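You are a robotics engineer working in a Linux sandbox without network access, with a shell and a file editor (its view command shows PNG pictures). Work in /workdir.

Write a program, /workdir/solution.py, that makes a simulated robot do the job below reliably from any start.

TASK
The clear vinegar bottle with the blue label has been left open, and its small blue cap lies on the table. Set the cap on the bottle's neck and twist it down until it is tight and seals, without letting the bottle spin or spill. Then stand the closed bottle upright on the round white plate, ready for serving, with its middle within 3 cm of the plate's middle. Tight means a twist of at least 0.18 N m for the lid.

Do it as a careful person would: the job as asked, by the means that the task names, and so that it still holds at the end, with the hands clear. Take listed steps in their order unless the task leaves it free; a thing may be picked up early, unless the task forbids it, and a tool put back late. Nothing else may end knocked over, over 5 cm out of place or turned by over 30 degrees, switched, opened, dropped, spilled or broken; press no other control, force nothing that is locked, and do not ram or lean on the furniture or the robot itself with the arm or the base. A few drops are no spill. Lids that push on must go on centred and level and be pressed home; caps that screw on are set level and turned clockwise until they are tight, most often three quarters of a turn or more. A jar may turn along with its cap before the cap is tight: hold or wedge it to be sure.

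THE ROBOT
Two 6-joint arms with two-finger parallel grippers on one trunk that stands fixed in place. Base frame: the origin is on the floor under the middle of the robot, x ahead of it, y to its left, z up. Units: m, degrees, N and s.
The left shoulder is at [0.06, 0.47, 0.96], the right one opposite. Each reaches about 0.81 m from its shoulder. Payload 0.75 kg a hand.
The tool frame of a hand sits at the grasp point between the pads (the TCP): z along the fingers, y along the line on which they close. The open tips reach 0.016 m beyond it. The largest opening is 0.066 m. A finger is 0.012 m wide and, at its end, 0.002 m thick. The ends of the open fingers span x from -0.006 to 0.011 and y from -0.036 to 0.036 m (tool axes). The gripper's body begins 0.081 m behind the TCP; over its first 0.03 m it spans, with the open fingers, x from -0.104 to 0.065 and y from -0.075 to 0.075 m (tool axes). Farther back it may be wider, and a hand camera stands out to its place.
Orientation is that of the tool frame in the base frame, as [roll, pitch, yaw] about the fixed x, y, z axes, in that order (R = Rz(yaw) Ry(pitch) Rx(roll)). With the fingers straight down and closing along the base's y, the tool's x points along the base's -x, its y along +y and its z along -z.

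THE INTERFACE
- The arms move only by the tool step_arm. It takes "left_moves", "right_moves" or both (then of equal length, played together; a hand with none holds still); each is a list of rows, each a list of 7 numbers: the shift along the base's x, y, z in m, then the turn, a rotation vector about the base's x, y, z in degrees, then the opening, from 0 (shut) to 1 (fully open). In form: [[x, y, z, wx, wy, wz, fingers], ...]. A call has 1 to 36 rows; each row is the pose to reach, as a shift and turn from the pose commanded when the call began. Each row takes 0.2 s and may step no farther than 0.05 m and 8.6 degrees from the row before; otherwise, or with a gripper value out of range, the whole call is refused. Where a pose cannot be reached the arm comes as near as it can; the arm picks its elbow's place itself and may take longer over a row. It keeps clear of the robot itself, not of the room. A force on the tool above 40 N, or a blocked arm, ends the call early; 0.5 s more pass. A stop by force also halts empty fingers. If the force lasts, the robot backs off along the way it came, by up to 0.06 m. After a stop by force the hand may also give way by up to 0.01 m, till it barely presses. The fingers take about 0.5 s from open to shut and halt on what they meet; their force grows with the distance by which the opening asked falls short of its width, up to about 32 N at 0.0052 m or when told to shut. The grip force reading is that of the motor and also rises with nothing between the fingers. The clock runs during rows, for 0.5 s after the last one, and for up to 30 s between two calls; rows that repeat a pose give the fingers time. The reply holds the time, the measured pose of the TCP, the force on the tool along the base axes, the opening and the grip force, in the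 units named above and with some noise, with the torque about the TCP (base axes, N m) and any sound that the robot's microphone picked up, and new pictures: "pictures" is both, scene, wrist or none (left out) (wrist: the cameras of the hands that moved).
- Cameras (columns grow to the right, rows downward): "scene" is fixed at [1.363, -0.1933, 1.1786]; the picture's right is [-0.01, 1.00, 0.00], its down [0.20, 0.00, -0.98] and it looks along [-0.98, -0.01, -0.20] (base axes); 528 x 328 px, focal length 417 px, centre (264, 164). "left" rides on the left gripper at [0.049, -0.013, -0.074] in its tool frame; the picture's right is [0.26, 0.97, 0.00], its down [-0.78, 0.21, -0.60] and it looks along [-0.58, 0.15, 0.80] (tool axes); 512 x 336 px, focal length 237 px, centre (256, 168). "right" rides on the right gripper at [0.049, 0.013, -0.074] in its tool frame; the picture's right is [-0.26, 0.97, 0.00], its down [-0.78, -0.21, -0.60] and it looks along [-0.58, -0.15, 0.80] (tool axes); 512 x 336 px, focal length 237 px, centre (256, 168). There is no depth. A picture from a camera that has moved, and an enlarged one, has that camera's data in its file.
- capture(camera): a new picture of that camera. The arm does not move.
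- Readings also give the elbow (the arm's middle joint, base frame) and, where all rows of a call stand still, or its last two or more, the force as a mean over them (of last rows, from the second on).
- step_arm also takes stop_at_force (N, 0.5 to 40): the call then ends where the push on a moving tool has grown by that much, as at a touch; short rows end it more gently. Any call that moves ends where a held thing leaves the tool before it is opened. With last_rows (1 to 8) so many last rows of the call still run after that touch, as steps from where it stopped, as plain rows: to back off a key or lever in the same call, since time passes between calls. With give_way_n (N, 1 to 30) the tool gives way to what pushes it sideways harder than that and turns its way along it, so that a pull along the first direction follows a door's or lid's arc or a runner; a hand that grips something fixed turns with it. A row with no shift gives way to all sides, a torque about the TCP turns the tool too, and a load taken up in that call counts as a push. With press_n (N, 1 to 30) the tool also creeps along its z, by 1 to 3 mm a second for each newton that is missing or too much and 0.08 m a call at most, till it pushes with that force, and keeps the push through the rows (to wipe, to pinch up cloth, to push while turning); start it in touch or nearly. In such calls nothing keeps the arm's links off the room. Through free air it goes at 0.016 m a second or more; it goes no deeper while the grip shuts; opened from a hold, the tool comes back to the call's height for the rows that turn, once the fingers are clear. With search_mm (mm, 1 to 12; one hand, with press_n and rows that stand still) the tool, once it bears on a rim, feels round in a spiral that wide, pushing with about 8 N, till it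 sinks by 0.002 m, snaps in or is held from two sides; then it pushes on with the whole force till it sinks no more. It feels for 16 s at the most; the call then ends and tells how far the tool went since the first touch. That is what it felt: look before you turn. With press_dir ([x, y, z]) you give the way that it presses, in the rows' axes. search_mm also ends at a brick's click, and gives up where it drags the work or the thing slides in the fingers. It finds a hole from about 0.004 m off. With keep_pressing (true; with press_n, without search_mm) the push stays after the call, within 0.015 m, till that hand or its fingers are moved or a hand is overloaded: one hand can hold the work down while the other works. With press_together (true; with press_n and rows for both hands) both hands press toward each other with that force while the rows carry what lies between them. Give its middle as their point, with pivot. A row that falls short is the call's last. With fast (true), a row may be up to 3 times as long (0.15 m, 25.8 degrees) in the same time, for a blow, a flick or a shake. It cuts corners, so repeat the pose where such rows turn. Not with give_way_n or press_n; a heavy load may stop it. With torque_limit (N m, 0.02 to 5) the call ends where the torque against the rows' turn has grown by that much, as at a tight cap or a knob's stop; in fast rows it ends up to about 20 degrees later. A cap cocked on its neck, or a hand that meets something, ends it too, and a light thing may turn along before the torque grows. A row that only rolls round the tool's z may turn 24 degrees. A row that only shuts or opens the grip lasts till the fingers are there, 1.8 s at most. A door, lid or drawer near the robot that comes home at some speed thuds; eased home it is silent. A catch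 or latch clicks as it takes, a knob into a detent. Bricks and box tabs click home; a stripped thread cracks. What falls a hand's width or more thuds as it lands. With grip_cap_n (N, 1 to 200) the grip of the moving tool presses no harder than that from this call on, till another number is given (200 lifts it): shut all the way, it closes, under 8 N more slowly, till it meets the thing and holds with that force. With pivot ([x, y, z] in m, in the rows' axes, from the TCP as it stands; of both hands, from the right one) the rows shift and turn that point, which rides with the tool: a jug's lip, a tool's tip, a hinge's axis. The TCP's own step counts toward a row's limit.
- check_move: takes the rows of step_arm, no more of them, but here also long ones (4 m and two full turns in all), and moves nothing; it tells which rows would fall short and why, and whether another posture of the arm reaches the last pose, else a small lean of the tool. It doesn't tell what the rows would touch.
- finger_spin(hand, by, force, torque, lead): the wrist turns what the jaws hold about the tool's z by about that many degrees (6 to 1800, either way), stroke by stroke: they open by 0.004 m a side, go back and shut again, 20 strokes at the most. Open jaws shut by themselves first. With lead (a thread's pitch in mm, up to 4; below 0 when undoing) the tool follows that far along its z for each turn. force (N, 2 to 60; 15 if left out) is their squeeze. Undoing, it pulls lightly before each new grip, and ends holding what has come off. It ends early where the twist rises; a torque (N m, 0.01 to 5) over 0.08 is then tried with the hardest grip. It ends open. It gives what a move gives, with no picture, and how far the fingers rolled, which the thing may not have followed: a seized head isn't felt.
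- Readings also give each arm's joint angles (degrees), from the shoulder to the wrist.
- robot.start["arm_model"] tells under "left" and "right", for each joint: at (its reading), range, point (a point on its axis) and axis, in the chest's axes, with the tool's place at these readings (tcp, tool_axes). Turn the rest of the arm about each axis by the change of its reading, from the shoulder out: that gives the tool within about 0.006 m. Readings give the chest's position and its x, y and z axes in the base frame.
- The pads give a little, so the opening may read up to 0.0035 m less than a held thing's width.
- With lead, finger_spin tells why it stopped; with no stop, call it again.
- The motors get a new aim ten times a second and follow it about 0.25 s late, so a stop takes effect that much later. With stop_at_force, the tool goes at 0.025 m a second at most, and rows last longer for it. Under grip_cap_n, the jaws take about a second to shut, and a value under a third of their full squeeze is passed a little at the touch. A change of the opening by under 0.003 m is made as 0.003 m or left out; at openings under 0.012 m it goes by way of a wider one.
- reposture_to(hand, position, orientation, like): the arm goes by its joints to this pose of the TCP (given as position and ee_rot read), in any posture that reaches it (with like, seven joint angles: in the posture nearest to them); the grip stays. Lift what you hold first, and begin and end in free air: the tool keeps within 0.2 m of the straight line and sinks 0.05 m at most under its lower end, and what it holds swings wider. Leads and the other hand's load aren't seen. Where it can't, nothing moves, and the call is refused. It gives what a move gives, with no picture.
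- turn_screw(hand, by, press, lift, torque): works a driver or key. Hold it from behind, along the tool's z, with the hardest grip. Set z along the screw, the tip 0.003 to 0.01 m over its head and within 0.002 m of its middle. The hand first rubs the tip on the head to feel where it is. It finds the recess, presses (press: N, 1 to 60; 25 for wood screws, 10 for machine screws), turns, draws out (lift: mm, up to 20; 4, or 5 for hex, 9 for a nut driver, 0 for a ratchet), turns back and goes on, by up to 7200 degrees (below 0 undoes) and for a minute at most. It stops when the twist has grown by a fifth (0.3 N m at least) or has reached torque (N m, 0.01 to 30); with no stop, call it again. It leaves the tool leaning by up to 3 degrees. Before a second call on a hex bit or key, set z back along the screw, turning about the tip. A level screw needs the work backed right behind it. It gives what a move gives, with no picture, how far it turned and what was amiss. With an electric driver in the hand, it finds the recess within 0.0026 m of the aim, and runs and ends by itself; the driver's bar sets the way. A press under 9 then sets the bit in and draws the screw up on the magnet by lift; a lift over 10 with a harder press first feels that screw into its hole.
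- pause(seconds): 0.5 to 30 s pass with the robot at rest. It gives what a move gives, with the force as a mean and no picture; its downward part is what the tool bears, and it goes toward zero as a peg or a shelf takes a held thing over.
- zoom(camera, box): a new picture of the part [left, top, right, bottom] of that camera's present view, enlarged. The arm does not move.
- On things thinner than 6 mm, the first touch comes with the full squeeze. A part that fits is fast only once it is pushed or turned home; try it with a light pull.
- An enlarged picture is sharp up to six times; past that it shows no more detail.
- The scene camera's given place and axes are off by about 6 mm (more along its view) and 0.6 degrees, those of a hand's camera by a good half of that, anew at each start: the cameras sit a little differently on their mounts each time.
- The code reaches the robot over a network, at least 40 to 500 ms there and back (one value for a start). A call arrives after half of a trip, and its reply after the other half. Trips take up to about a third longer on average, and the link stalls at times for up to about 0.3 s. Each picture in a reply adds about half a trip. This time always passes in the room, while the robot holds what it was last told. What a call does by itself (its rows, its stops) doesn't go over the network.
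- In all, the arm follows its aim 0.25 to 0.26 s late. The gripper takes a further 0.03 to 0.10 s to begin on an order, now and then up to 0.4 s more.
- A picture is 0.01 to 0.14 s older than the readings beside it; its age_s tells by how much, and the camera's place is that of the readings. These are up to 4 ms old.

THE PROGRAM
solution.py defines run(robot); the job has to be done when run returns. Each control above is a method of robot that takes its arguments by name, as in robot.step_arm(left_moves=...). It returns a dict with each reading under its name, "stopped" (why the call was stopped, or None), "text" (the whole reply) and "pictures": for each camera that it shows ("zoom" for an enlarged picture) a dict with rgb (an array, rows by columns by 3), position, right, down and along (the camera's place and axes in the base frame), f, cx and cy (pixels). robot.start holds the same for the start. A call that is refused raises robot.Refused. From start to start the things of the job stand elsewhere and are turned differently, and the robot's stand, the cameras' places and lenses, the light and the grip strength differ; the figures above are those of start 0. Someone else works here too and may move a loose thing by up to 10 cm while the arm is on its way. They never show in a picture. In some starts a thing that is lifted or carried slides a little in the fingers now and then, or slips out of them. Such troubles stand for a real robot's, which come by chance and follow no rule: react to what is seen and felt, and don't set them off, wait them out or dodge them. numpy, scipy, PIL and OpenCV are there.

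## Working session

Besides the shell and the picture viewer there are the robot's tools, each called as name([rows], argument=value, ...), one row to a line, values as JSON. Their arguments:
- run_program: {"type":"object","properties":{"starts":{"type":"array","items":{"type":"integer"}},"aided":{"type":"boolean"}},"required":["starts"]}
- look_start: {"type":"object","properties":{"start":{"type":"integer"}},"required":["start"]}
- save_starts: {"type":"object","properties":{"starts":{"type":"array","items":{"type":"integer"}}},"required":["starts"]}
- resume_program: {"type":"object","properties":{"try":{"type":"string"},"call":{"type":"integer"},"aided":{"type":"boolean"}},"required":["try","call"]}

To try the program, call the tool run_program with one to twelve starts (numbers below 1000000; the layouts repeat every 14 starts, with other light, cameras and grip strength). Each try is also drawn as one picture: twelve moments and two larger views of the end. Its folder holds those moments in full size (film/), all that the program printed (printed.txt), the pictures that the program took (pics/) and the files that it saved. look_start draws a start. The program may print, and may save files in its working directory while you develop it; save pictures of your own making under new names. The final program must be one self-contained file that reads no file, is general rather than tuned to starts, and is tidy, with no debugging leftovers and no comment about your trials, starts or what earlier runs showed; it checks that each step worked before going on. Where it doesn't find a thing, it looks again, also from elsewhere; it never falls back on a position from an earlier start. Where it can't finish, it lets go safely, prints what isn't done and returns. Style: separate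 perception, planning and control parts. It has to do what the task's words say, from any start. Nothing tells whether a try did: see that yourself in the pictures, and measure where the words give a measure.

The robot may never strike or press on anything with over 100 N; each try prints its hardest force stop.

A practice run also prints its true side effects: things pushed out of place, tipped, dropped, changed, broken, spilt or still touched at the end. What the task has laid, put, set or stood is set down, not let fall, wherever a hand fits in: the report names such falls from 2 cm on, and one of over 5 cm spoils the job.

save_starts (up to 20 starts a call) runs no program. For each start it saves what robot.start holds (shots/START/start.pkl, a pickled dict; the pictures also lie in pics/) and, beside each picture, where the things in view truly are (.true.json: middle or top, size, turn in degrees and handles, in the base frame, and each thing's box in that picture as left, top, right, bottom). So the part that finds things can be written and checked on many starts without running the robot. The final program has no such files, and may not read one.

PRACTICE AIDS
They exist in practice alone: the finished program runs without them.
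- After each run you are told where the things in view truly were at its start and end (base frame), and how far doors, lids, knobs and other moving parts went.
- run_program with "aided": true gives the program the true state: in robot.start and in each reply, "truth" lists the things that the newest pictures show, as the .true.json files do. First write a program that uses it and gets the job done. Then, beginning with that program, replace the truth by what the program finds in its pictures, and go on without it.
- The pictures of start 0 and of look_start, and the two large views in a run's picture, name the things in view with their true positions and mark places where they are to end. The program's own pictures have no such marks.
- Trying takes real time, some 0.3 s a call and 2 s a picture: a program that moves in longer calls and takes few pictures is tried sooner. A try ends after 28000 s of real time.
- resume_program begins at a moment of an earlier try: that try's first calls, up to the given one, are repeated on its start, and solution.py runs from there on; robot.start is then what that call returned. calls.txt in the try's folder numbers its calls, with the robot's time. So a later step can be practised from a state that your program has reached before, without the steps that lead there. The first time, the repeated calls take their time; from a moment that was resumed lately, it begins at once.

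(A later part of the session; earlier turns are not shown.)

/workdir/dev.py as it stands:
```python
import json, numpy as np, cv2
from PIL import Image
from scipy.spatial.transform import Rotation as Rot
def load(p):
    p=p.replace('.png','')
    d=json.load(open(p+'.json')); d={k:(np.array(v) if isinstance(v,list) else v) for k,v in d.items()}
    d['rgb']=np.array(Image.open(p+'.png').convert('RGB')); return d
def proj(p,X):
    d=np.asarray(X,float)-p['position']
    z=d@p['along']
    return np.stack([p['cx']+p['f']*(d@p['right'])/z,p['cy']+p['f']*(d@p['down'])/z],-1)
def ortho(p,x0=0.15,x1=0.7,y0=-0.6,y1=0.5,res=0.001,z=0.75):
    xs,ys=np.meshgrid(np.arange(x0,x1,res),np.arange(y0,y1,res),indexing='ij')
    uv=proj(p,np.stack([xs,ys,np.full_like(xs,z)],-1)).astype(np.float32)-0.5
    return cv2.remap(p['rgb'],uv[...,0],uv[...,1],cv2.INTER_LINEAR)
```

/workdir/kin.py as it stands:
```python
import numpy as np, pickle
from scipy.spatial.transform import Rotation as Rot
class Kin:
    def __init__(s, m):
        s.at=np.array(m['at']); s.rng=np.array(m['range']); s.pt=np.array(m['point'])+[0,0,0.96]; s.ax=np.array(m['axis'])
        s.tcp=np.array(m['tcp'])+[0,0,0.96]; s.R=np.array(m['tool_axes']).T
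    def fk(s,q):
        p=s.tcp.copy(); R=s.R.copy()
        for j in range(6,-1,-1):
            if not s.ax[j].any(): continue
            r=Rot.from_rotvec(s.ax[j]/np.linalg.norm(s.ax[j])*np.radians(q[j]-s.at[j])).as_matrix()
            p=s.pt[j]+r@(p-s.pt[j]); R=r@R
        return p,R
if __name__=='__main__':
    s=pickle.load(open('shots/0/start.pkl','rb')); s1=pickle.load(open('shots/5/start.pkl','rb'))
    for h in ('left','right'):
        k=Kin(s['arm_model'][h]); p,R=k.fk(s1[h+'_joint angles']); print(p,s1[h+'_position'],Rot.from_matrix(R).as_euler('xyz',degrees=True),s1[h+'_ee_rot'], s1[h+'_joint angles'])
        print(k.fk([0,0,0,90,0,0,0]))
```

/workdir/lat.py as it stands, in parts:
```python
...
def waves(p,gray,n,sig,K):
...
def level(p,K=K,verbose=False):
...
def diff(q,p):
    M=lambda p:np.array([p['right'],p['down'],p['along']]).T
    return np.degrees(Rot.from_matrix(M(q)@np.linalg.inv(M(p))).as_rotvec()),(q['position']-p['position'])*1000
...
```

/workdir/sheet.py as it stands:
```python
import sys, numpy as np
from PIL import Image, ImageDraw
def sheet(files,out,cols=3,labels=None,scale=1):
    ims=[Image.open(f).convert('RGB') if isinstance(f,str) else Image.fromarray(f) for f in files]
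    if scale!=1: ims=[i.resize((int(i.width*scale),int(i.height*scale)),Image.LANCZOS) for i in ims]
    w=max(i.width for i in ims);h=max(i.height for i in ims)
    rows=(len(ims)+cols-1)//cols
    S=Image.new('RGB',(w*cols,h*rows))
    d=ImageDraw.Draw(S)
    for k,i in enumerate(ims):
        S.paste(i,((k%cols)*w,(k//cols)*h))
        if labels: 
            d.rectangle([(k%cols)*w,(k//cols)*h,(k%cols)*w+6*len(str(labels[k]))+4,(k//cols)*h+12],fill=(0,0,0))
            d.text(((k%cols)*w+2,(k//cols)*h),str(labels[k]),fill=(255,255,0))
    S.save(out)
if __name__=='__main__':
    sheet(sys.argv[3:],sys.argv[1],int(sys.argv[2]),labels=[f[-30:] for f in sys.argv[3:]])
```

```bash
cd /workdir; P=runs/003_start2/pics; ls $P | grep png | tr '\n' ' '; cat > t1.py <<'E'
import pickle, numpy as np
from sheet import sheet
L=pickle.load(open('runs/003_start2/log.pkl','rb'))
I=[(i,c,p['rgb']) for i,r in enumerate(L) for c,p in r.get('pictures',{}).items()]
print([(i,c) for i,c,_ in I])
sel=[x for x in I if x[1]=='zoom'][:4]+[x for x in I if x[1]=='zoom'][5:9]+[x for x in I if x[1]=='left'][-6:-2]+[x for x in I if x[1]=='zoom'][-5:-2]+[x for x in I if x[1]=='scene'][-2:-1]
sheet([x[2] for x in sel],'view/a.png',4,[x[:2] for x in sel],scale=0.9)
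E
python3 t1.py
```

```text
000_left.png 000_right.png 000_scene.png 001_left.png 002_left.png 004_zoom.png 005_left.png 006_zoom.png 007_left.png 009_zoom.png 010_left.png 011_zoom.png 012_left.png 014_zoom.png 015_left.png 016_right.png 018_right.png 019_right.png 021_right.png 022_right.png 024_right.png 025_right.png 030_right.png 031_zoom.png 032_right.png 033_zoom.png 035_right.png 036_zoom.png 037_right.png 038_zoom.png 040_right.png 041_zoom.png 044_left.png 044_scene.png 045_left.png 045_scene.png 046_zoom.png 047_left.png 047_scene.png 048_zoom.png 049_left.png 049_scene.png 050_zoom.png 051_left.png 051_scene.png 052_zoom.png 053_left.png 053_scene.png 054_zoom.png 055_left.png 055_scene.png 056_zoom.png [(0, 'left'), (1, 'left'), (2, 'zoom'), (3, 'left'), (4, 'zoom'), (5, 'left'), (6, 'zoom'), (7, 'left'), (8, 'zoom'), (9, 'left'), (10, 'zoom'), (11, 'left'), (12, 'right'), (13, 'right'), (14, 'right'), (15, 'right'), (16, 'right'), (17, 'right'), (18, 'right'), (21, 'right'), (22, 'zoom'), (23, 'right'), (24, 'zoom'), (25, 'right'), (26, 'zoom'), (27, 'right'), (28, 'zoom'), (29, 'right'), (30, 'zoom'), (32, 'scene'), (32, 'left'), (33, 'scene'), (33, 'left'), (34, 'zoom'), (35, 'scene'), (35, 'left'), (36, 'zoom'), (37, 'scene'), (37, 'left'), (38, 'zoom'), (39, 'scene'), (39, 'left'), (40, 'zoom'), (41, 'scene'), (41, 'left'), (42, 'zoom'), (43, 'scene'), (43, 'left'), (44, 'zoom')]
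```

View /workdir/view/a.png

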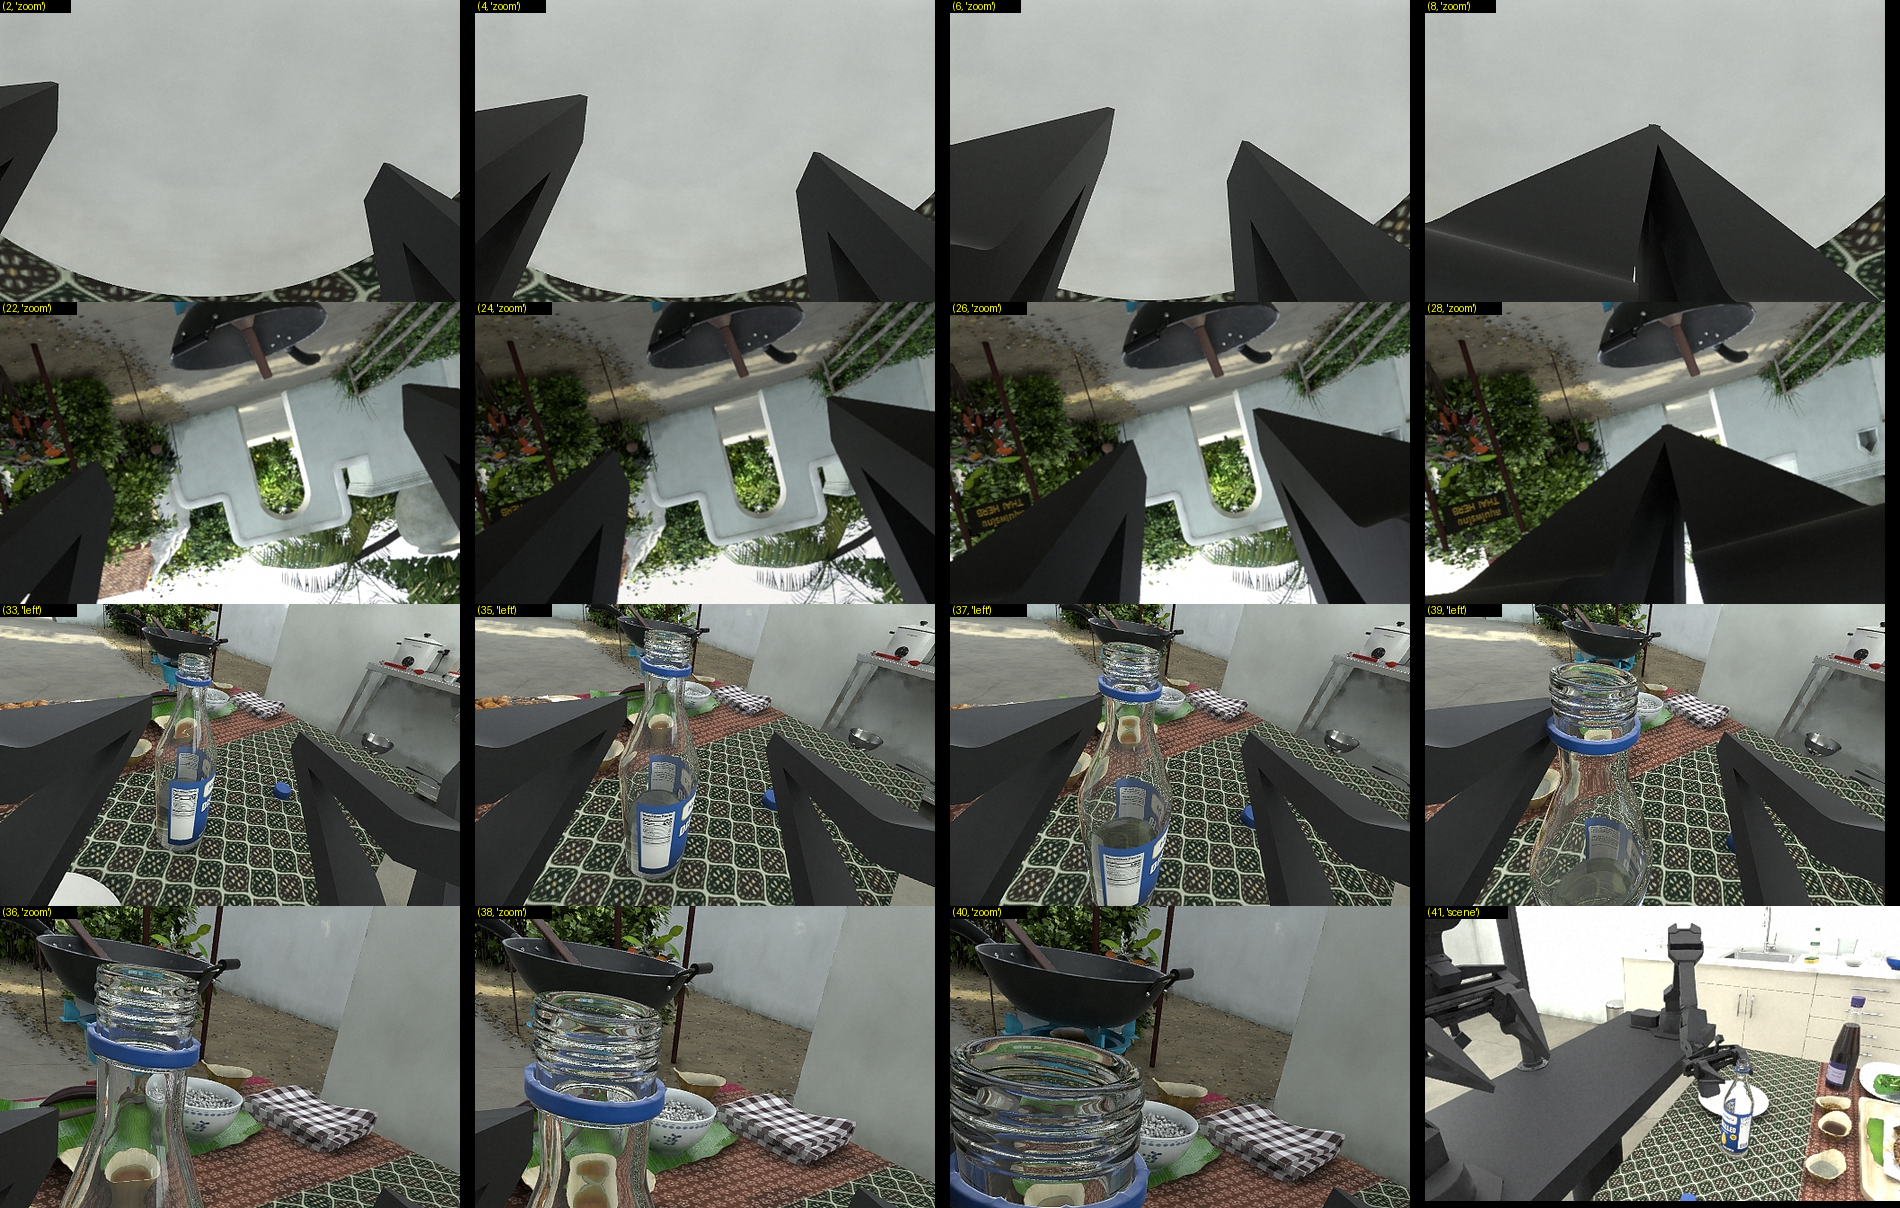

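```bash
cd /workdir; cat > t1.py <<'E'
import pickle
from lat import *
from scipy import optimize
np.set_printoptions(suppress=True,precision=4,linewidth=200)
L=pickle.load(open('runs/003_start2/log.pkl','rb'))
# mount axes (left), mean of readings
A=[];Pp=[]
for c in ('left','right'):
  A=[];Pp=[]
  for i in range(20):
    s=pickle.load(open(f'shots/{i}/start.pkl','rb')); p=s['pictures'][c]
    R=Rot.from_euler('xyz',s[c+'_ee_rot'],degrees=True).as_matrix()
    A.append([R.T@p[k] for k in ('right','down','along')]); Pp.append(R.T@(p['position']-s[c+'_position']))
  print(c,np.mean(A,0),np.mean(Pp,0),np.std(Pp,0))
for i in (2,4,6):
    p=L[i]['pictures']['zoom']; g=p['rgb'].mean(2); m=(g<120).astype(np.uint8); m[260:]=0
    cs,_=cv2.findContours(m,cv2.RETR_EXTERNAL,cv2.CHAIN_APPROX_NONE)
    print(p['f'],p['cx'],p['cy'],L[i-1]['left_finger_gap'])
    for c in cs:
        if len(c)>100: print(cv2.approxPolyDP(c,1.2,True)[:,0].tolist())
for i in list(range(12,19))+[0,11,32,33,35,37,39,41,43]:
    c='right' if 11<i<19 else 'left'
    p=L[i]['pictures'][c]; q,n,fr=level(p); r,t=diff(q,p)
    gray=cv2.GaussianBlur(np.log(q['rgb'].astype(np.float32).mean(2)+25),(0,0),0.6) if q else 0
    if q is None: continue
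    print(i,c,r.round(2),t[2].round(1),round(n),round(fr,2),np.round(q['phase'],2))
E
sed -i 's/^    p=L\[i\]\[.pictures.\]\[c\]; q,n,fr=level(p); r,t=diff(q,p)/    p=L[i]["pictures"][c]; q,n,fr=level(p); r,t=diff(q or p,p)/' t1.py; python3 t1.py
```

```text
left [[ 0.2561  0.9666 -0.0003]
 [-0.7757  0.2053 -0.5967]
 [-0.5768  0.1531  0.8024]] [ 0.0487 -0.0128 -0.0741] [0.0005 0.0005 0.0001]
right [[-0.2556  0.9668 -0.0001]
 [-0.7761 -0.2053 -0.5963]
 [-0.5765 -0.1523  0.8028]] [ 0.0485  0.0129 -0.0734] [0.0005 0.0004 0.0002]
522.5 256.0 238.6 0.0659
[[426, 181], [405, 221], [412, 259], [511, 259], [511, 213], [503, 221], [501, 221], [438, 184], [431, 181]]
[[56, 90], [0, 96], [0, 259], [63, 145], [65, 93]]
522.5 256.0 238.6 0.046
[[376, 169], [357, 211], [363, 259], [511, 259], [511, 213], [496, 228], [487, 234], [386, 171]]
[[124, 107], [114, 105], [0, 124], [0, 259], [73, 259], [119, 159]]
522.5 256.0 238.6 0.0261
[[325, 156], [308, 200], [312, 259], [511, 259], [511, 254], [509, 253], [511, 250], [511, 215], [488, 237], [470, 250], [335, 159]]
[[183, 122], [173, 119], [0, 161], [0, 259], [141, 259], [174, 171]]
12 right [ 1.87  1.84 -0.77] 4.0 611 0.92 [-2.99 -0.1 ]
13 right [ 2.05  1.6  -0.82] 1.6 696 0.89 [-2.3  0.9]
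14 right [ 2.31  1.68 -0.86] -0.5 715 0.87 [-0.94  0.78]
15 right [ 2.35  1.86 -0.82] 0.4 631 0.9 [-0.2  -0.49]
16 right [ 2.26  1.72 -0.85] -0.4 725 0.89 [-0.97  0.75]
17 right [ 1.88  1.9  -0.8 ] 4.2 595 0.93 [-3.01 -0.14]
18 right [ 1.97  2.14 -0.8 ] 4.4 623 0.91 [-2.46 -1.31]
0 left [ 0.05 -0.98  0.96] -9.0 3 0.25 [2.7  0.86]
11 left [ 3.56 -1.78 -4.42] -8.1 633 0.92 [-0.08 -2.23]
32 left [ 3.47 -5.41 -2.7 ] 4.0 564 0.85 [-2.88  1.76]
33 left [ 2.96 -4.41 -3.86] 3.2 605 0.85 [-3.1   2.02]
35 left [ 3.21 -4.48 -3.86] 3.2 588 0.82 [2.86 2.1 ]
37 left [ 3.35 -4.61 -3.71] 3.0 490 0.81 [0.01 2.09]
39 left [ 3.6  -4.8  -3.47] 3.2 380 0.81 [2.69 2.15]
41 left [ 2.08 -4.12 -3.36] -3.0 138 0.3 [-1.63  1.92]
43 left [ 3.11 -4.46 -3.95] 2.6 690 0.86 [2.82 1.98]
```

```bash
cd /workdir; cat > t1.py <<'E'
import pickle
from lat import *
from scipy import optimize, ndimage
from sheet import sheet
np.set_printoptions(suppress=True,precision=4,linewidth=200)
L=pickle.load(open('runs/003_start2/log.pkl','rb'))
AX=np.array([[0.2559,0.9667,0],[-0.7759,0.2053,-0.5965],[-0.5767,0.1527,0.8026]])
def verts(v,s,gap):
    w,t,xd,td,xe,te=v[3:9]; zt=0.016
    V=np.array([[xe,te,zt-0.025],[-w,0,zt],[w,0,zt],[w,t,zt],[xd,td,zt-0.025]])
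    V[:,1]=s*(gap/2+V[:,1]); return V
def pr(v,X,p):
    d=(X-v[:3])@AX.T; return np.stack([p['cx']+p['f']*d[:,0]/d[:,2],p['cy']+p['f']*d[:,1]/d[:,2]],-1)
data=[]
for i in (2,4,6):
    p=L[i]['pictures']['zoom']; g=p['rgb'].mean(2); m=(g<120).astype(np.uint8)
    cs,_=cv2.findContours(m,cv2.RETR_EXTERNAL,cv2.CHAIN_APPROX_NONE)
    pts=np.concatenate([c[:,0] for c in cs])+0.5
    m2=(g>=120).astype(np.uint8)
    e=np.argwhere((m2>0)&(cv2.dilate(m,np.ones((3,3)))>0))[:,::-1]+0.5
    pts=np.concatenate([pts,e]); pts=pts[(pts[:,0]>3)&(pts[:,0]<490)&(pts[:,1]<300)]
    data.append((p,pts,L[i-1]['left_finger_gap']))
def res(v):
    out=[]
    for p,pts,gap in data:
        D=[]
        for s in (1,-1):
            U=pr(v,verts(v,s,gap),p)
            for a,b in zip(U[:-1],U[1:]):
                t=np.clip((pts-a)@(b-a)/((b-a)@(b-a)),0,1); D.append(np.linalg.norm(pts-a-t[:,None]*(b-a),axis=1))
        out.append(np.min(D,0))
    return np.concatenate(out)
v=np.array([0.049,-0.013,-0.074,0.005,0.002,0.012,0.012,-0.012,0])
for sc in (10,3,1): v=optimize.least_squares(res,v,loss='cauchy',f_scale=sc,x_scale=0.001).x; print(v*1000,np.median(res(v)))
I=[]
for p,pts,gap in data:
    im=p['rgb'].copy()
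    for s in (1,-1): cv2.polylines(im,[((pr(v,verts(v,s,gap),p)-.5)*16).astype(np.int32)],False,(255,0,0),1,cv2.LINE_AA,4)
    I.append(im)
I.append(L[41]['pictures']['left']['rgb'])
sheet(I,'view/a.png',4)
E
python3 t1.py
```

```text
[ 43.5261 -10.6862 -68.5902   5.5028  -2.2161   5.6951  20.0118 -20.9023   3.474 ] 1.232204117899384
[ 43.9329 -10.6262 -68.5585   5.6775  -1.6758   6.6059  18.9662 -16.6568   2.826 ] 0.8799767865242941
[ 44.1294 -10.5945 -68.7077   5.6442  -1.4054   7.1974  18.1985 -14.963    2.4595] 0.7454646065580759
```

View /workdir/view/a.png

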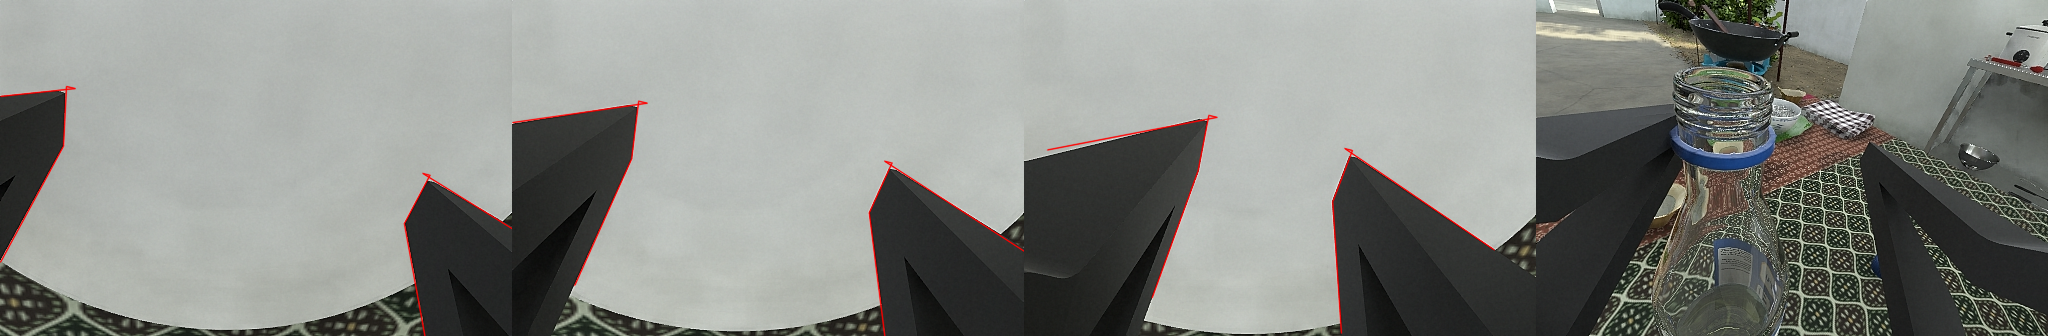

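```bash
cd /workdir; cat > t2.py <<'E'
import numpy as np
from scipy import optimize
from scipy.spatial.transform import Rotation as Rot
np.set_printoptions(suppress=True,precision=2,linewidth=200)
AX=np.array([[0.2559,0.9667,0],[-0.7759,0.2053,-0.5965],[-0.5767,0.1527,0.8026]])
obs=[(1,.0659,(426,181),(405,221)),(1,.046,(376,169),(357,211)),(1,.0261,(325,156),(308,200)),(-1,.0659,(65,93),(63,145)),(-1,.046,(124,107),(119,159)),(-1,.0261,(183,122),(174,171))]
def res(v):
    o=[]
    for s,g,B,A in obs:
        for X,uv in (([v[3],s*(g/2+v[4]),0.016],B),([-v[3],s*(g/2+v[5]),0.016],A)):
            d=AX@Rot.from_rotvec(v[6:9]).apply(X-v[:3]); o+=[256+522.5*d[0]/d[2]-uv[0]-.5,238.6+522.5*d[1]/d[2]-uv[1]-.5]
    return np.array(o+list(v[6:9]/0.006))
r=optimize.least_squares(res,[0.049,-0.013,-0.074,0.005,0,0,0,0,0],x_scale=0.001); print(r.x*1000,r.fun)
E
python3 t2.py; cat > t1.py <<'E'
import pickle
from lat import *
from scipy import optimize
np.set_printoptions(suppress=True,precision=2,linewidth=200)
L=pickle.load(open('runs/003_start2/log.pkl','rb'))
# hand-eye from the roll series
AXR=np.array([[-0.2559,0.9667,0],[-0.7759,-0.2053,-0.5965],[-0.5767,-0.1527,0.8026]])
for i in range(12,19):
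    p=L[i]['pictures']['right']; q,n,fr=level(p)
    gray=cv2.GaussianBlur(np.log(q['rgb'].astype(np.float32).mean(2)+25),(0,0),0.6)
    W,cov=waves(q,gray,1,0.02,K); W2,_=waves(q,gray,2,0.02,K)
    w=np.minimum(abs(W2[0][1]),abs(W2[1][1])); w=np.clip((w-0.08)/0.1,0,1)**2*(cov>0.9)
    a=np.array([np.angle((c*w).sum()) for k,c in W]); b=np.array([np.angle((c*w).sum()) for k,c in W2])
    a=a+np.angle(np.exp(1j*(b-2*a)))/2
    if i==12: a0=a
    sh=np.linalg.solve(2*np.pi*np.array([K,K*[1,-1]]),np.angle(np.exp(1j*(a-a0))))
    C=q['position']+[*sh,0]; R=np.array([q['right'],q['down'],q['along']]).T@AXR
    tcp=C-R@[0.049,0.013,-0.074]
    print(i,(tcp-L[i]['right_position'])*1000, R[:,0],L[i]['right_joint angles'])
E
python3 t1.py
```

```text
[ 44.42 -10.47 -68.22   4.87  -0.11  -0.17   0.95  -0.41  -1.86] [ 0.5  -0.61 -0.75  1.01  0.56 -0.6  -0.25  0.31  0.01  0.03 -0.2   0.29 -0.29  0.57 -0.34  0.1   0.78  0.98  0.17 -1.17 -0.17 -0.09 -0.1  -0.85  0.16 -0.07 -0.31]
12 [-2.24  1.24  1.63] [-1.    0.01  0.03] [27.8, 3.3, 0.0, 106.3, 0.2, 70.0, 27.7]
13 [2.16 1.33 1.48] [-0.52 -0.86 -0.02] [27.7, 4.3, 0.0, 106.4, 0.5, 69.7, -32.2]
14 [4.3  5.43 1.6 ] [ 0.48 -0.87 -0.06] [27.7, 4.6, 0.0, 106.4, 0.4, 69.8, -92.4]
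15 [2.02 9.33 2.06] [ 1.   -0.01 -0.05] [27.6, 4.6, 0.0, 105.9, 0.6, 70.0, -152.8]
16 [4.24 5.16 1.29] [ 0.49 -0.87 -0.04] [28.3, 4.6, 0.0, 105.9, -0.8, 69.7, -91.7]
17 [-2.32  1.38  1.67] [-1.    0.01  0.05] [28.5, 4.8, 0.0, 105.3, -0.8, 71.3, 28.3]
18 [-4.54  4.81  1.93] [-0.49  0.87  0.04] [28.5, 4.8, 0.0, 105.6, -0.8, 70.0, 88.7]
```

```bash
cd /workdir; cat > t1.py <<'E'
import pickle
from lat import *
from scipy import optimize, ndimage
from sheet import sheet
np.set_printoptions(suppress=True,precision=2,linewidth=200)
L=pickle.load(open('runs/003_start2/log.pkl','rb'))
AX=np.array([[0.2559,0.9667,0],[-0.7759,0.2053,-0.5965],[-0.5767,0.1527,0.8026]])
def verts(v,s,gap):
    w,t,xd,td,xe,te=v[3:9]; zt=0.016
    V=np.array([[xe,te,zt-0.02],[-w,0,zt],[w,0,zt],[w,t,zt],[xd,td,zt-0.02]])
    V[:,1]=s*(gap/2+V[:,1]); return V
def pr(v,X,p):
    d=(X-v[:3])@AX.T; return np.stack([p['cx']+p['f']*d[:,0]/d[:,2],p['cy']+p['f']*d[:,1]/d[:,2]],-1)
def res(v,ret=False):
    out=[]
    for i in (2,4,6):
        p=L[i]['pictures']['zoom']; g=p['rgb'].mean(2); gap=L[i-1]['left_finger_gap']
        for s in (1,-1):
            U=pr(v,verts(v,s,gap),p); U0=pr(v0,verts(v0,s,gap),p)
            for k in (0,1,2,3):
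                a,b=U0[k],U0[k+1]; n=np.array([b[1]-a[1],a[0]-b[0]])*s; n/=np.linalg.norm(n)
                for t in np.linspace(0.1,0.9,9 if k!=2 else 2):
                    c=a+t*(b-a); S=np.arange(-8,8.1,.25); q=c+S[:,None]*n-.5
                    if q.min()<0 or q[:,0].max()>510 or q[:,1].max()>300: continue
                    pf=ndimage.map_coordinates(g,q.T[::-1],order=1)
                    if abs(pf[0]-pf[-1])<100: continue
                    e=c+n*S[np.argmin(abs(pf-(pf[0]+pf[-1])/2))]
                    m=U[k+1]-U[k]; m=np.array([m[1],-m[0]])/np.linalg.norm(m)
                    out.append((e-U[k])@m)
    return np.array(out)
v=np.array([0.0444,-0.0105,-0.0682,0.0049,0.001,0.008,0.014,-0.011,0.001])
for sc in (3,2,1,1): v0=v.copy(); v=optimize.least_squares(res,v,loss='cauchy',f_scale=sc,x_scale=0.001).x; print(v*1000,np.median(abs(res(v))),len(res(v)))
I=[]
for i in (2,4,6):
    p=L[i]['pictures']['zoom']; gap=L[i-1]['left_finger_gap']
    im=p['rgb'].copy()
    for s in (1,-1): cv2.polylines(im,[((pr(v,verts(v,s,gap),p)-.5)*16).astype(np.int32)],False,(255,0,0),1,cv2.LINE_AA,4)
    I.append(im)
sheet(I,'view/a.png',3)
E
python3 t1.py
```

```text
[ 44.72 -10.54 -68.77   5.04   1.58   8.91  10.55 -11.59   1.68] 0.20984526054397254 161
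[ 44.72 -10.54 -68.76   5.06   1.56   8.91  10.52 -11.58   1.69] 0.23683000036711194 162
[ 44.73 -10.54 -68.76   5.05   1.59   8.96  10.46 -11.59   1.7 ] 0.24003153793183096 162
[ 44.72 -10.54 -68.76   5.06   1.56   8.93  10.48 -11.59   1.69] 0.2493607168185929 163
```

View /workdir/view/a.png

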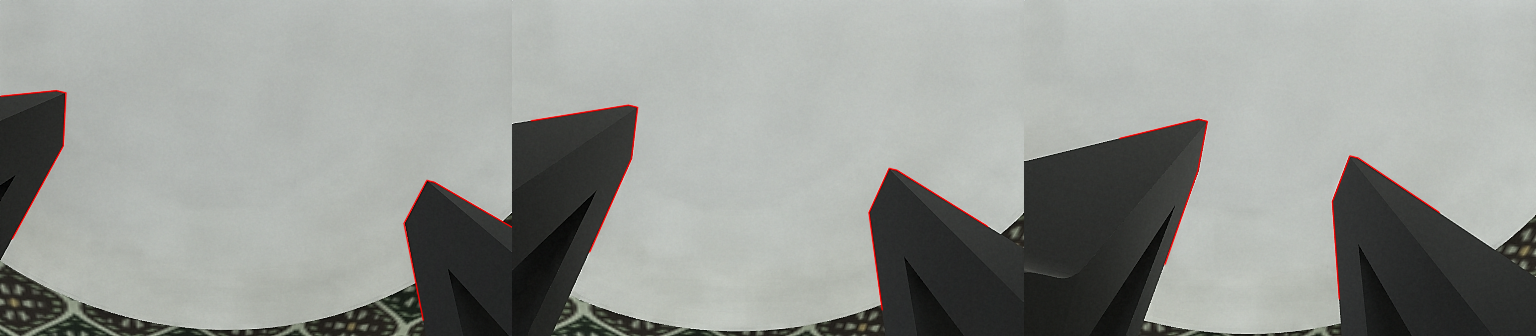

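```bash
cd /workdir; cat > fing.py <<'E'
import pickle
from lat import *
from scipy import optimize, ndimage
AXES={h:np.array([[s*0.2559,0.9667,0],[-0.7759,s*0.2053,-0.5965],[-0.5767,s*0.1527,0.8026]]) for h,s in (('left',1),('right',-1))}
NOM={'left':np.array([0.049,-0.013,-0.074]),'right':np.array([0.049,0.013,-0.074])}
OUT=np.array([[-0.0116,0.0017,-0.004],[-0.005,0,0.016],[0.005,0,0.016],[0.005,0.0016,0.016],[0.0089,0.0105,-0.004]])
def calib(p,h,gap):
    g=np.log(p['rgb'].astype(np.float32).mean(2)+25)
    P=[];T=[];S=[]
    for s in (1,-1):
        V=OUT*[1,s,1]+[0,s*gap/2,0]
        for k,n in ((0,30),(1,20),(3,30)):
            for t in np.linspace(0.08,0.92,n): P.append(V[k]+t*(V[k+1]-V[k])); T.append(V[k+1]-V[k]); S.append(s)
    P,T,S=np.array(P),np.array(T),np.array(S)
    def pr(X):
        d=X@AXES[h].T; return np.stack([p['cx']+p['f']*d[...,0]/d[...,2],p['cy']+p['f']*d[...,1]/d[...,2]],-1)
    t=pr(P+0.01*T-NOM[h])-pr(P-NOM[h]); N=np.stack([t[:,1],-t[:,0]],1)*S[:,None]; N/=np.linalg.norm(N,axis=1)[:,None]
    def score(C,r,img):
        U=pr(P[None]-C[:,None])-0.5
        at=lambda k:cv2.remap(img,(U+k*N).astype(np.float32),None,cv2.INTER_LINEAR,borderMode=cv2.BORDER_REPLICATE)
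        i1=at(-r)
        return (np.clip(at(r)-i1,-0.5,0.5)-np.minimum(abs(at(-3*r)-i1),0.5)).mean(1)
    c=NOM[h]; k=p['f']/237
    for step,n,r in ((0.0008,13,2*k),(0.0003,5,1.2*k),(0.0001,4,1.0*k**.5)):
        a=np.arange(-n,n+1)*step; C=c+np.stack(np.meshgrid(a,a,a),-1).reshape(-1,3)
        sc=score(C,r,cv2.GaussianBlur(g,(0,0),r/2.5)); c=C[sc.argmax()]
    return c,sc.max()
if __name__=='__main__':
    np.set_printoptions(suppress=True,precision=2,linewidth=200)
    D={'left':[],'right':[]}
    for i in range(20):
        s=''
        for h in D:
            c,sc=calib(load(f'shots/{i}/pics/000_{h}'),h,0.066); D[h].append((c-NOM[h])*1000); s+=f' {(c-NOM[h])*1000} {sc:.2f}'
        print(i,s)
    for h in D: print(h,np.mean(D[h],0),np.std(D[h],0))
    L=pickle.load(open('runs/003_start2/log.pkl','rb'))
    for i,r in enumerate(L[:36]):
        for c,p in r.get('pictures',{}).items():
            if c=='scene': continue
            if c!='zoom': h=c; gap=r[h+'_finger_gap']
            if gap>0.06 and i!=34: cc,sc=calib(p,h,gap); print(i,h,c,cc*1000,round(sc,2))
E
python3 fing.py
```

```text
0  [-4.9  0.   5.3] 0.32 [-9.1  2.2  3.3] 0.29
1  [-6.7 -1.1 -0.8] 0.37 [-7.8  2.1  3.6] 0.29
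2  [-4.5  2.5  5.8] 0.34 [-1.4 -4.3 -0.2] 0.35
3  [-6.7 -0.2 -0.4] 0.32 [-3.8  3.3  0.4] 0.33
4  [-1.4 -2.9  1. ] 0.32 [-3.4  0.5  0.4] 0.31
5  [-0.9 -3.  -4.7] 0.30 [-5.5 -0.2  0.7] 0.30
6  [-0.8  0.5 -1.1] 0.37 [-3.2 -0.7  0.4] 0.20
7  [-4.8  1.7  4.4] 0.26 [-3.  -0.6 -2.7] 0.28
8  [-0.8 -1.2  1.2] 0.29 [ 2.2  2.  -2.3] 0.33
9  [-4.8 -1.4  3.2] 0.32 [-4.6  0.3 -0.8] 0.28
10  [-9.1  1.4  3.3] 0.31 [-7.1  1.2  3.6] 0.35
11  [-1.7  2.2 -2. ] 0.31 [-7.6 -1.1  4.6] 0.30
12  [-2.1 -0.4  2.6] 0.29 [-1.8 -3.  -0.3] 0.34
13  [-3.9 -1.1  3. ] 0.26 [-1.2  0.3 -3.4] 0.29
14  [-1.1 -0.9  1.6] 0.27 [-3.8 -4.  -1. ] 0.35
15  [-0.1  4.9 -5.6] 0.25 [-5.9 -2.2  4.9] 0.28
16  [-5.5  4.8 -2.8] 0.37 [-4.3  3.1  0.6] 0.27
17  [-1.6 -0.5  0.3] 0.28 [-6.   1.   4.1] 0.32
18  [-4.   3.3 -2.2] 0.31 [-3.6 -3.   3. ] 0.23
19  [-6.2 -1.4  2.4] 0.31 [-3.2 -0.2  1.4] 0.30
left [-3.58  0.36  0.72] [2.47 2.21 3.09]
right [-4.21 -0.16  1.01] [2.58 2.19 2.41]
0 left left [ 44.5 -10.5 -67.6] 0.37
1 left left [ 44.5 -10.5 -67.6] 0.36
2 left zoom [ 44.4 -10.5 -68.3] 0.38
9 left left [ 44.6 -10.5 -67.7] 0.38
10 left zoom [ 44.5 -10.5 -68.5] 0.4
11 left left [ 44.6 -10.6 -68.5] 0.25
12 right right [ 47.5   8.7 -74.3] 0.3
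13 right right [ 47.5   8.6 -74. ] 0.32
14 right right [ 47.5   8.7 -74.1] 0.22
15 right right [ 47.3   8.7 -74. ] 0.27
16 right right [ 47.4   8.5 -73.9] 0.23
17 right right [ 47.6   8.7 -74.2] 0.3
18 right right [ 47.3   8.6 -73.9] 0.36
21 right right [ 47.5   8.5 -73.9] 0.31
22 right zoom [ 47.6   8.6 -74.8] 0.27
29 right right [ 47.4   8.6 -73.7] 0.33
30 right zoom [ 47.5   8.7 -74.5] 0.29
32 left left [ 44.4 -10.5 -68.2] 0.33
33 left left [ 44.6 -10.4 -68.7] 0.21
35 left left [ 44.5 -10.5 -68.5] 0.21
```

```bash
cd /workdir; cat > solution.py <<'E'
import numpy as np, pickle
from scipy.spatial.transform import Rotation as Rot
def pose(r,h): return np.array(r[h+'_position']), Rot.from_euler('xyz',r[h+'_ee_rot'],degrees=True)
def aim(yaw,pitch,roll=0):
    return Rot.from_euler('ZY',[yaw,90+pitch],degrees=True)*Rot.from_euler('z',roll,degrees=True)
def run(robot):
    r=robot.start; log=[]; cmd={h:pose(r,h) for h in ('left','right')}
    def go(h,p,R,g=1,hold=1):
        nonlocal r
        p0,R0=cmd[h]; d=np.array(p)-p0; w=np.degrees((R*R0.inv()).as_rotvec())
        n=max(1,int(np.ceil(max(np.linalg.norm(d)/0.03,np.linalg.norm(w)/8))))
        rows=[list(d*k/n)+list(w*k/n)+[g] for k in range(1,n+1)]
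        rows+=[rows[-1]]*hold
        r=robot.step_arm(**{h+'_moves':rows}); cmd[h]=(np.array(p),R)
        log.append((h,np.array(p),R.as_matrix(),r))
    def sweep(h,p,R):
        go(h,p,R)
        for ax in np.eye(3):
            for k in (3,6,9,12,15,12,9,6,3,0,-3,-6,-9,-12,-15,-10,-5,0): go(h,p+ax*k/1000,R)
        for ax in np.eye(3):
            for k in (1,2,3,2,1,0,-1,-2,-3,0): go(h,p,Rot.from_rotvec(ax*k,degrees=True)*R)
    sweep('right',np.array([0.36,-0.14,1.03]),aim(0,90))
    sweep('right',np.array([0.39,-0.25,0.82]),aim(0,90))
    go('right',[0.3,-0.35,1.1],aim(0,90))
    p=np.array([0.33,0.07,1.07]); R=aim(-37,0,180)
    r=robot.reposture_to(hand='left',position=list(p),orientation=list(R.as_euler('xyz',degrees=True)),like=[60,10,0,130,-160,50,0]); cmd['left']=(p,R)
    sweep('left',np.array([0.33,0.07,0.96]),R)
    pickle.dump((robot.start['arm_model'],log),open('log.pkl','wb'))
E
```

```text
(no output)
```

run_program(starts=[2], aided=true)

```text
start 2: the program ran to its end; ended at 345 s after 257 calls; force stops 0; side effects: none; picture: runs/004_start2/film.png
truly, at the start (base frame, m): vinegar bottle middle [0.425, -0.003, 0.866], turned -37.0 degrees; side plate middle [0.366, 0.193, 0.76], turned 160.0 degrees; lid middle [0.39, -0.2, 0.759], turned -90.0 degrees
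truly, at the end (base frame, m): vinegar bottle middle [0.425, -0.003, 0.866], turned -37.0 degrees; side plate middle [0.366, 0.193, 0.76], turned 160.0 degrees; lid middle [0.39, -0.2, 0.759], turned -90.0 degrees; water cup middle [0.618, -0.003, 0.774], turned -122.0 degrees; tamarind cup middle [0.633, 0.162, 0.772], turned -104.0 degrees; garlic cup middle [0.626, 0.27, 0.77], turned 28.0 degrees; palm syrup cup middle [0.662, -0.146, 0.77], turned -110.0 degrees
<frozen runpy>:88: UserWarning: Gimbal lock detected. Setting third angle to zero since it is not possible to uniquely determine all angles.
```

```bash
cd /workdir; python3 -c "import matplotlib; print(matplotlib.__version__)"; cat > t1.py <<'E'
import pickle, numpy as np, cv2
from kin import *
from scipy import optimize
np.set_printoptions(suppress=True,precision=2,linewidth=200)
M,log=pickle.load(open('runs/004_start2/log.pkl','rb'))
K={h:Kin(M[h]) for h in M}
J=[0,1,3,4,5,6]
rows=[]
for h,p,R,r in log:
    q0=np.array(r[h+'_joint angles']); p0,R0=K[h].fk(q0)
    dp=p-r[h+'_position']; dR=Rot.from_matrix(R)*Rot.from_euler('xyz',r[h+'_ee_rot'],degrees=True).inv()
    def res(x):
        q=q0.copy(); q[J]+=x; a,B=K[h].fk(q)
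        return np.r_[a-p0-dp,0.2*(Rot.from_matrix(B@R0.T)*dR.inv()).as_rotvec()]
    x=optimize.least_squares(res,np.zeros(6)).x
    rows.append(np.r_[q0[J]+x,q0[J],r[h+'_contact_force'],-dp*1000])
rows=np.array(rows)
W=1700;H=130
img=np.full((H*9,W,3),255,np.uint8)
segs=[(0,85),(85,170),(171,256)]
for j in range(9):
    for s,(a,b) in enumerate(segs):
        xs=(np.arange(a,b)*6.5+20)
        if j<6:
            m=rows[a:b,j].mean(); cs=[((rows[a:b,j]-m)*15,(255,0,0)),((rows[a:b,6+j]-m)*15,(0,0,255))]
        else: cs=[(rows[a:b,15+j-6]*3,(0,0,255)),(rows[a:b,12+j-6]*3,(0,150,0))]
        for y,c in cs: cv2.polylines(img,[np.stack([xs,H*j+H/2-y],1).astype(np.int32)],False,c,1,cv2.LINE_AA)
    cv2.line(img,(0,H*j+H//2),(W,H*j+H//2),(200,200,200))
cv2.imwrite('view/a.png',img[...,::-1])
for a,b in segs:
    e=rows[a:b,:6]-rows[a:b,6:12]; print(rows[a,6:12],'max',np.percentile(e,97,0),'min',np.percentile(e,3,0))
E
python3 t1.py
```

```text
[48.  16.7 73.3 -0.1 90.4 47.8] max [0.32 0.81 0.2  0.14 0.65 0.36] min [-0.25 -1.43 -1.08 -0.36 -0.23 -0.14]
[ 33.6  21.  109.    0.3  49.3  33.3] max [ 0.48  1.36 -0.67 -0.17  1.01  1.02] min [-0.03 -0.62 -1.72 -0.86  0.06  0.07]
[  68.5   19.6  131.5 -144.8   65.2  -16.2] max [ 0.15 -0.01  0.35  0.17  0.68  0.45] min [-0.25 -2.18 -0.68 -0.53 -0.19 -0.38]Traceback (most recent call last):
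  File "<string>", line 1, in <module>
    import matplotlib; print(matplotlib.__version__)
    ^^^^^^^^^^^^^^^^^
ModuleNotFoundError: No module named 'matplotlib'
```

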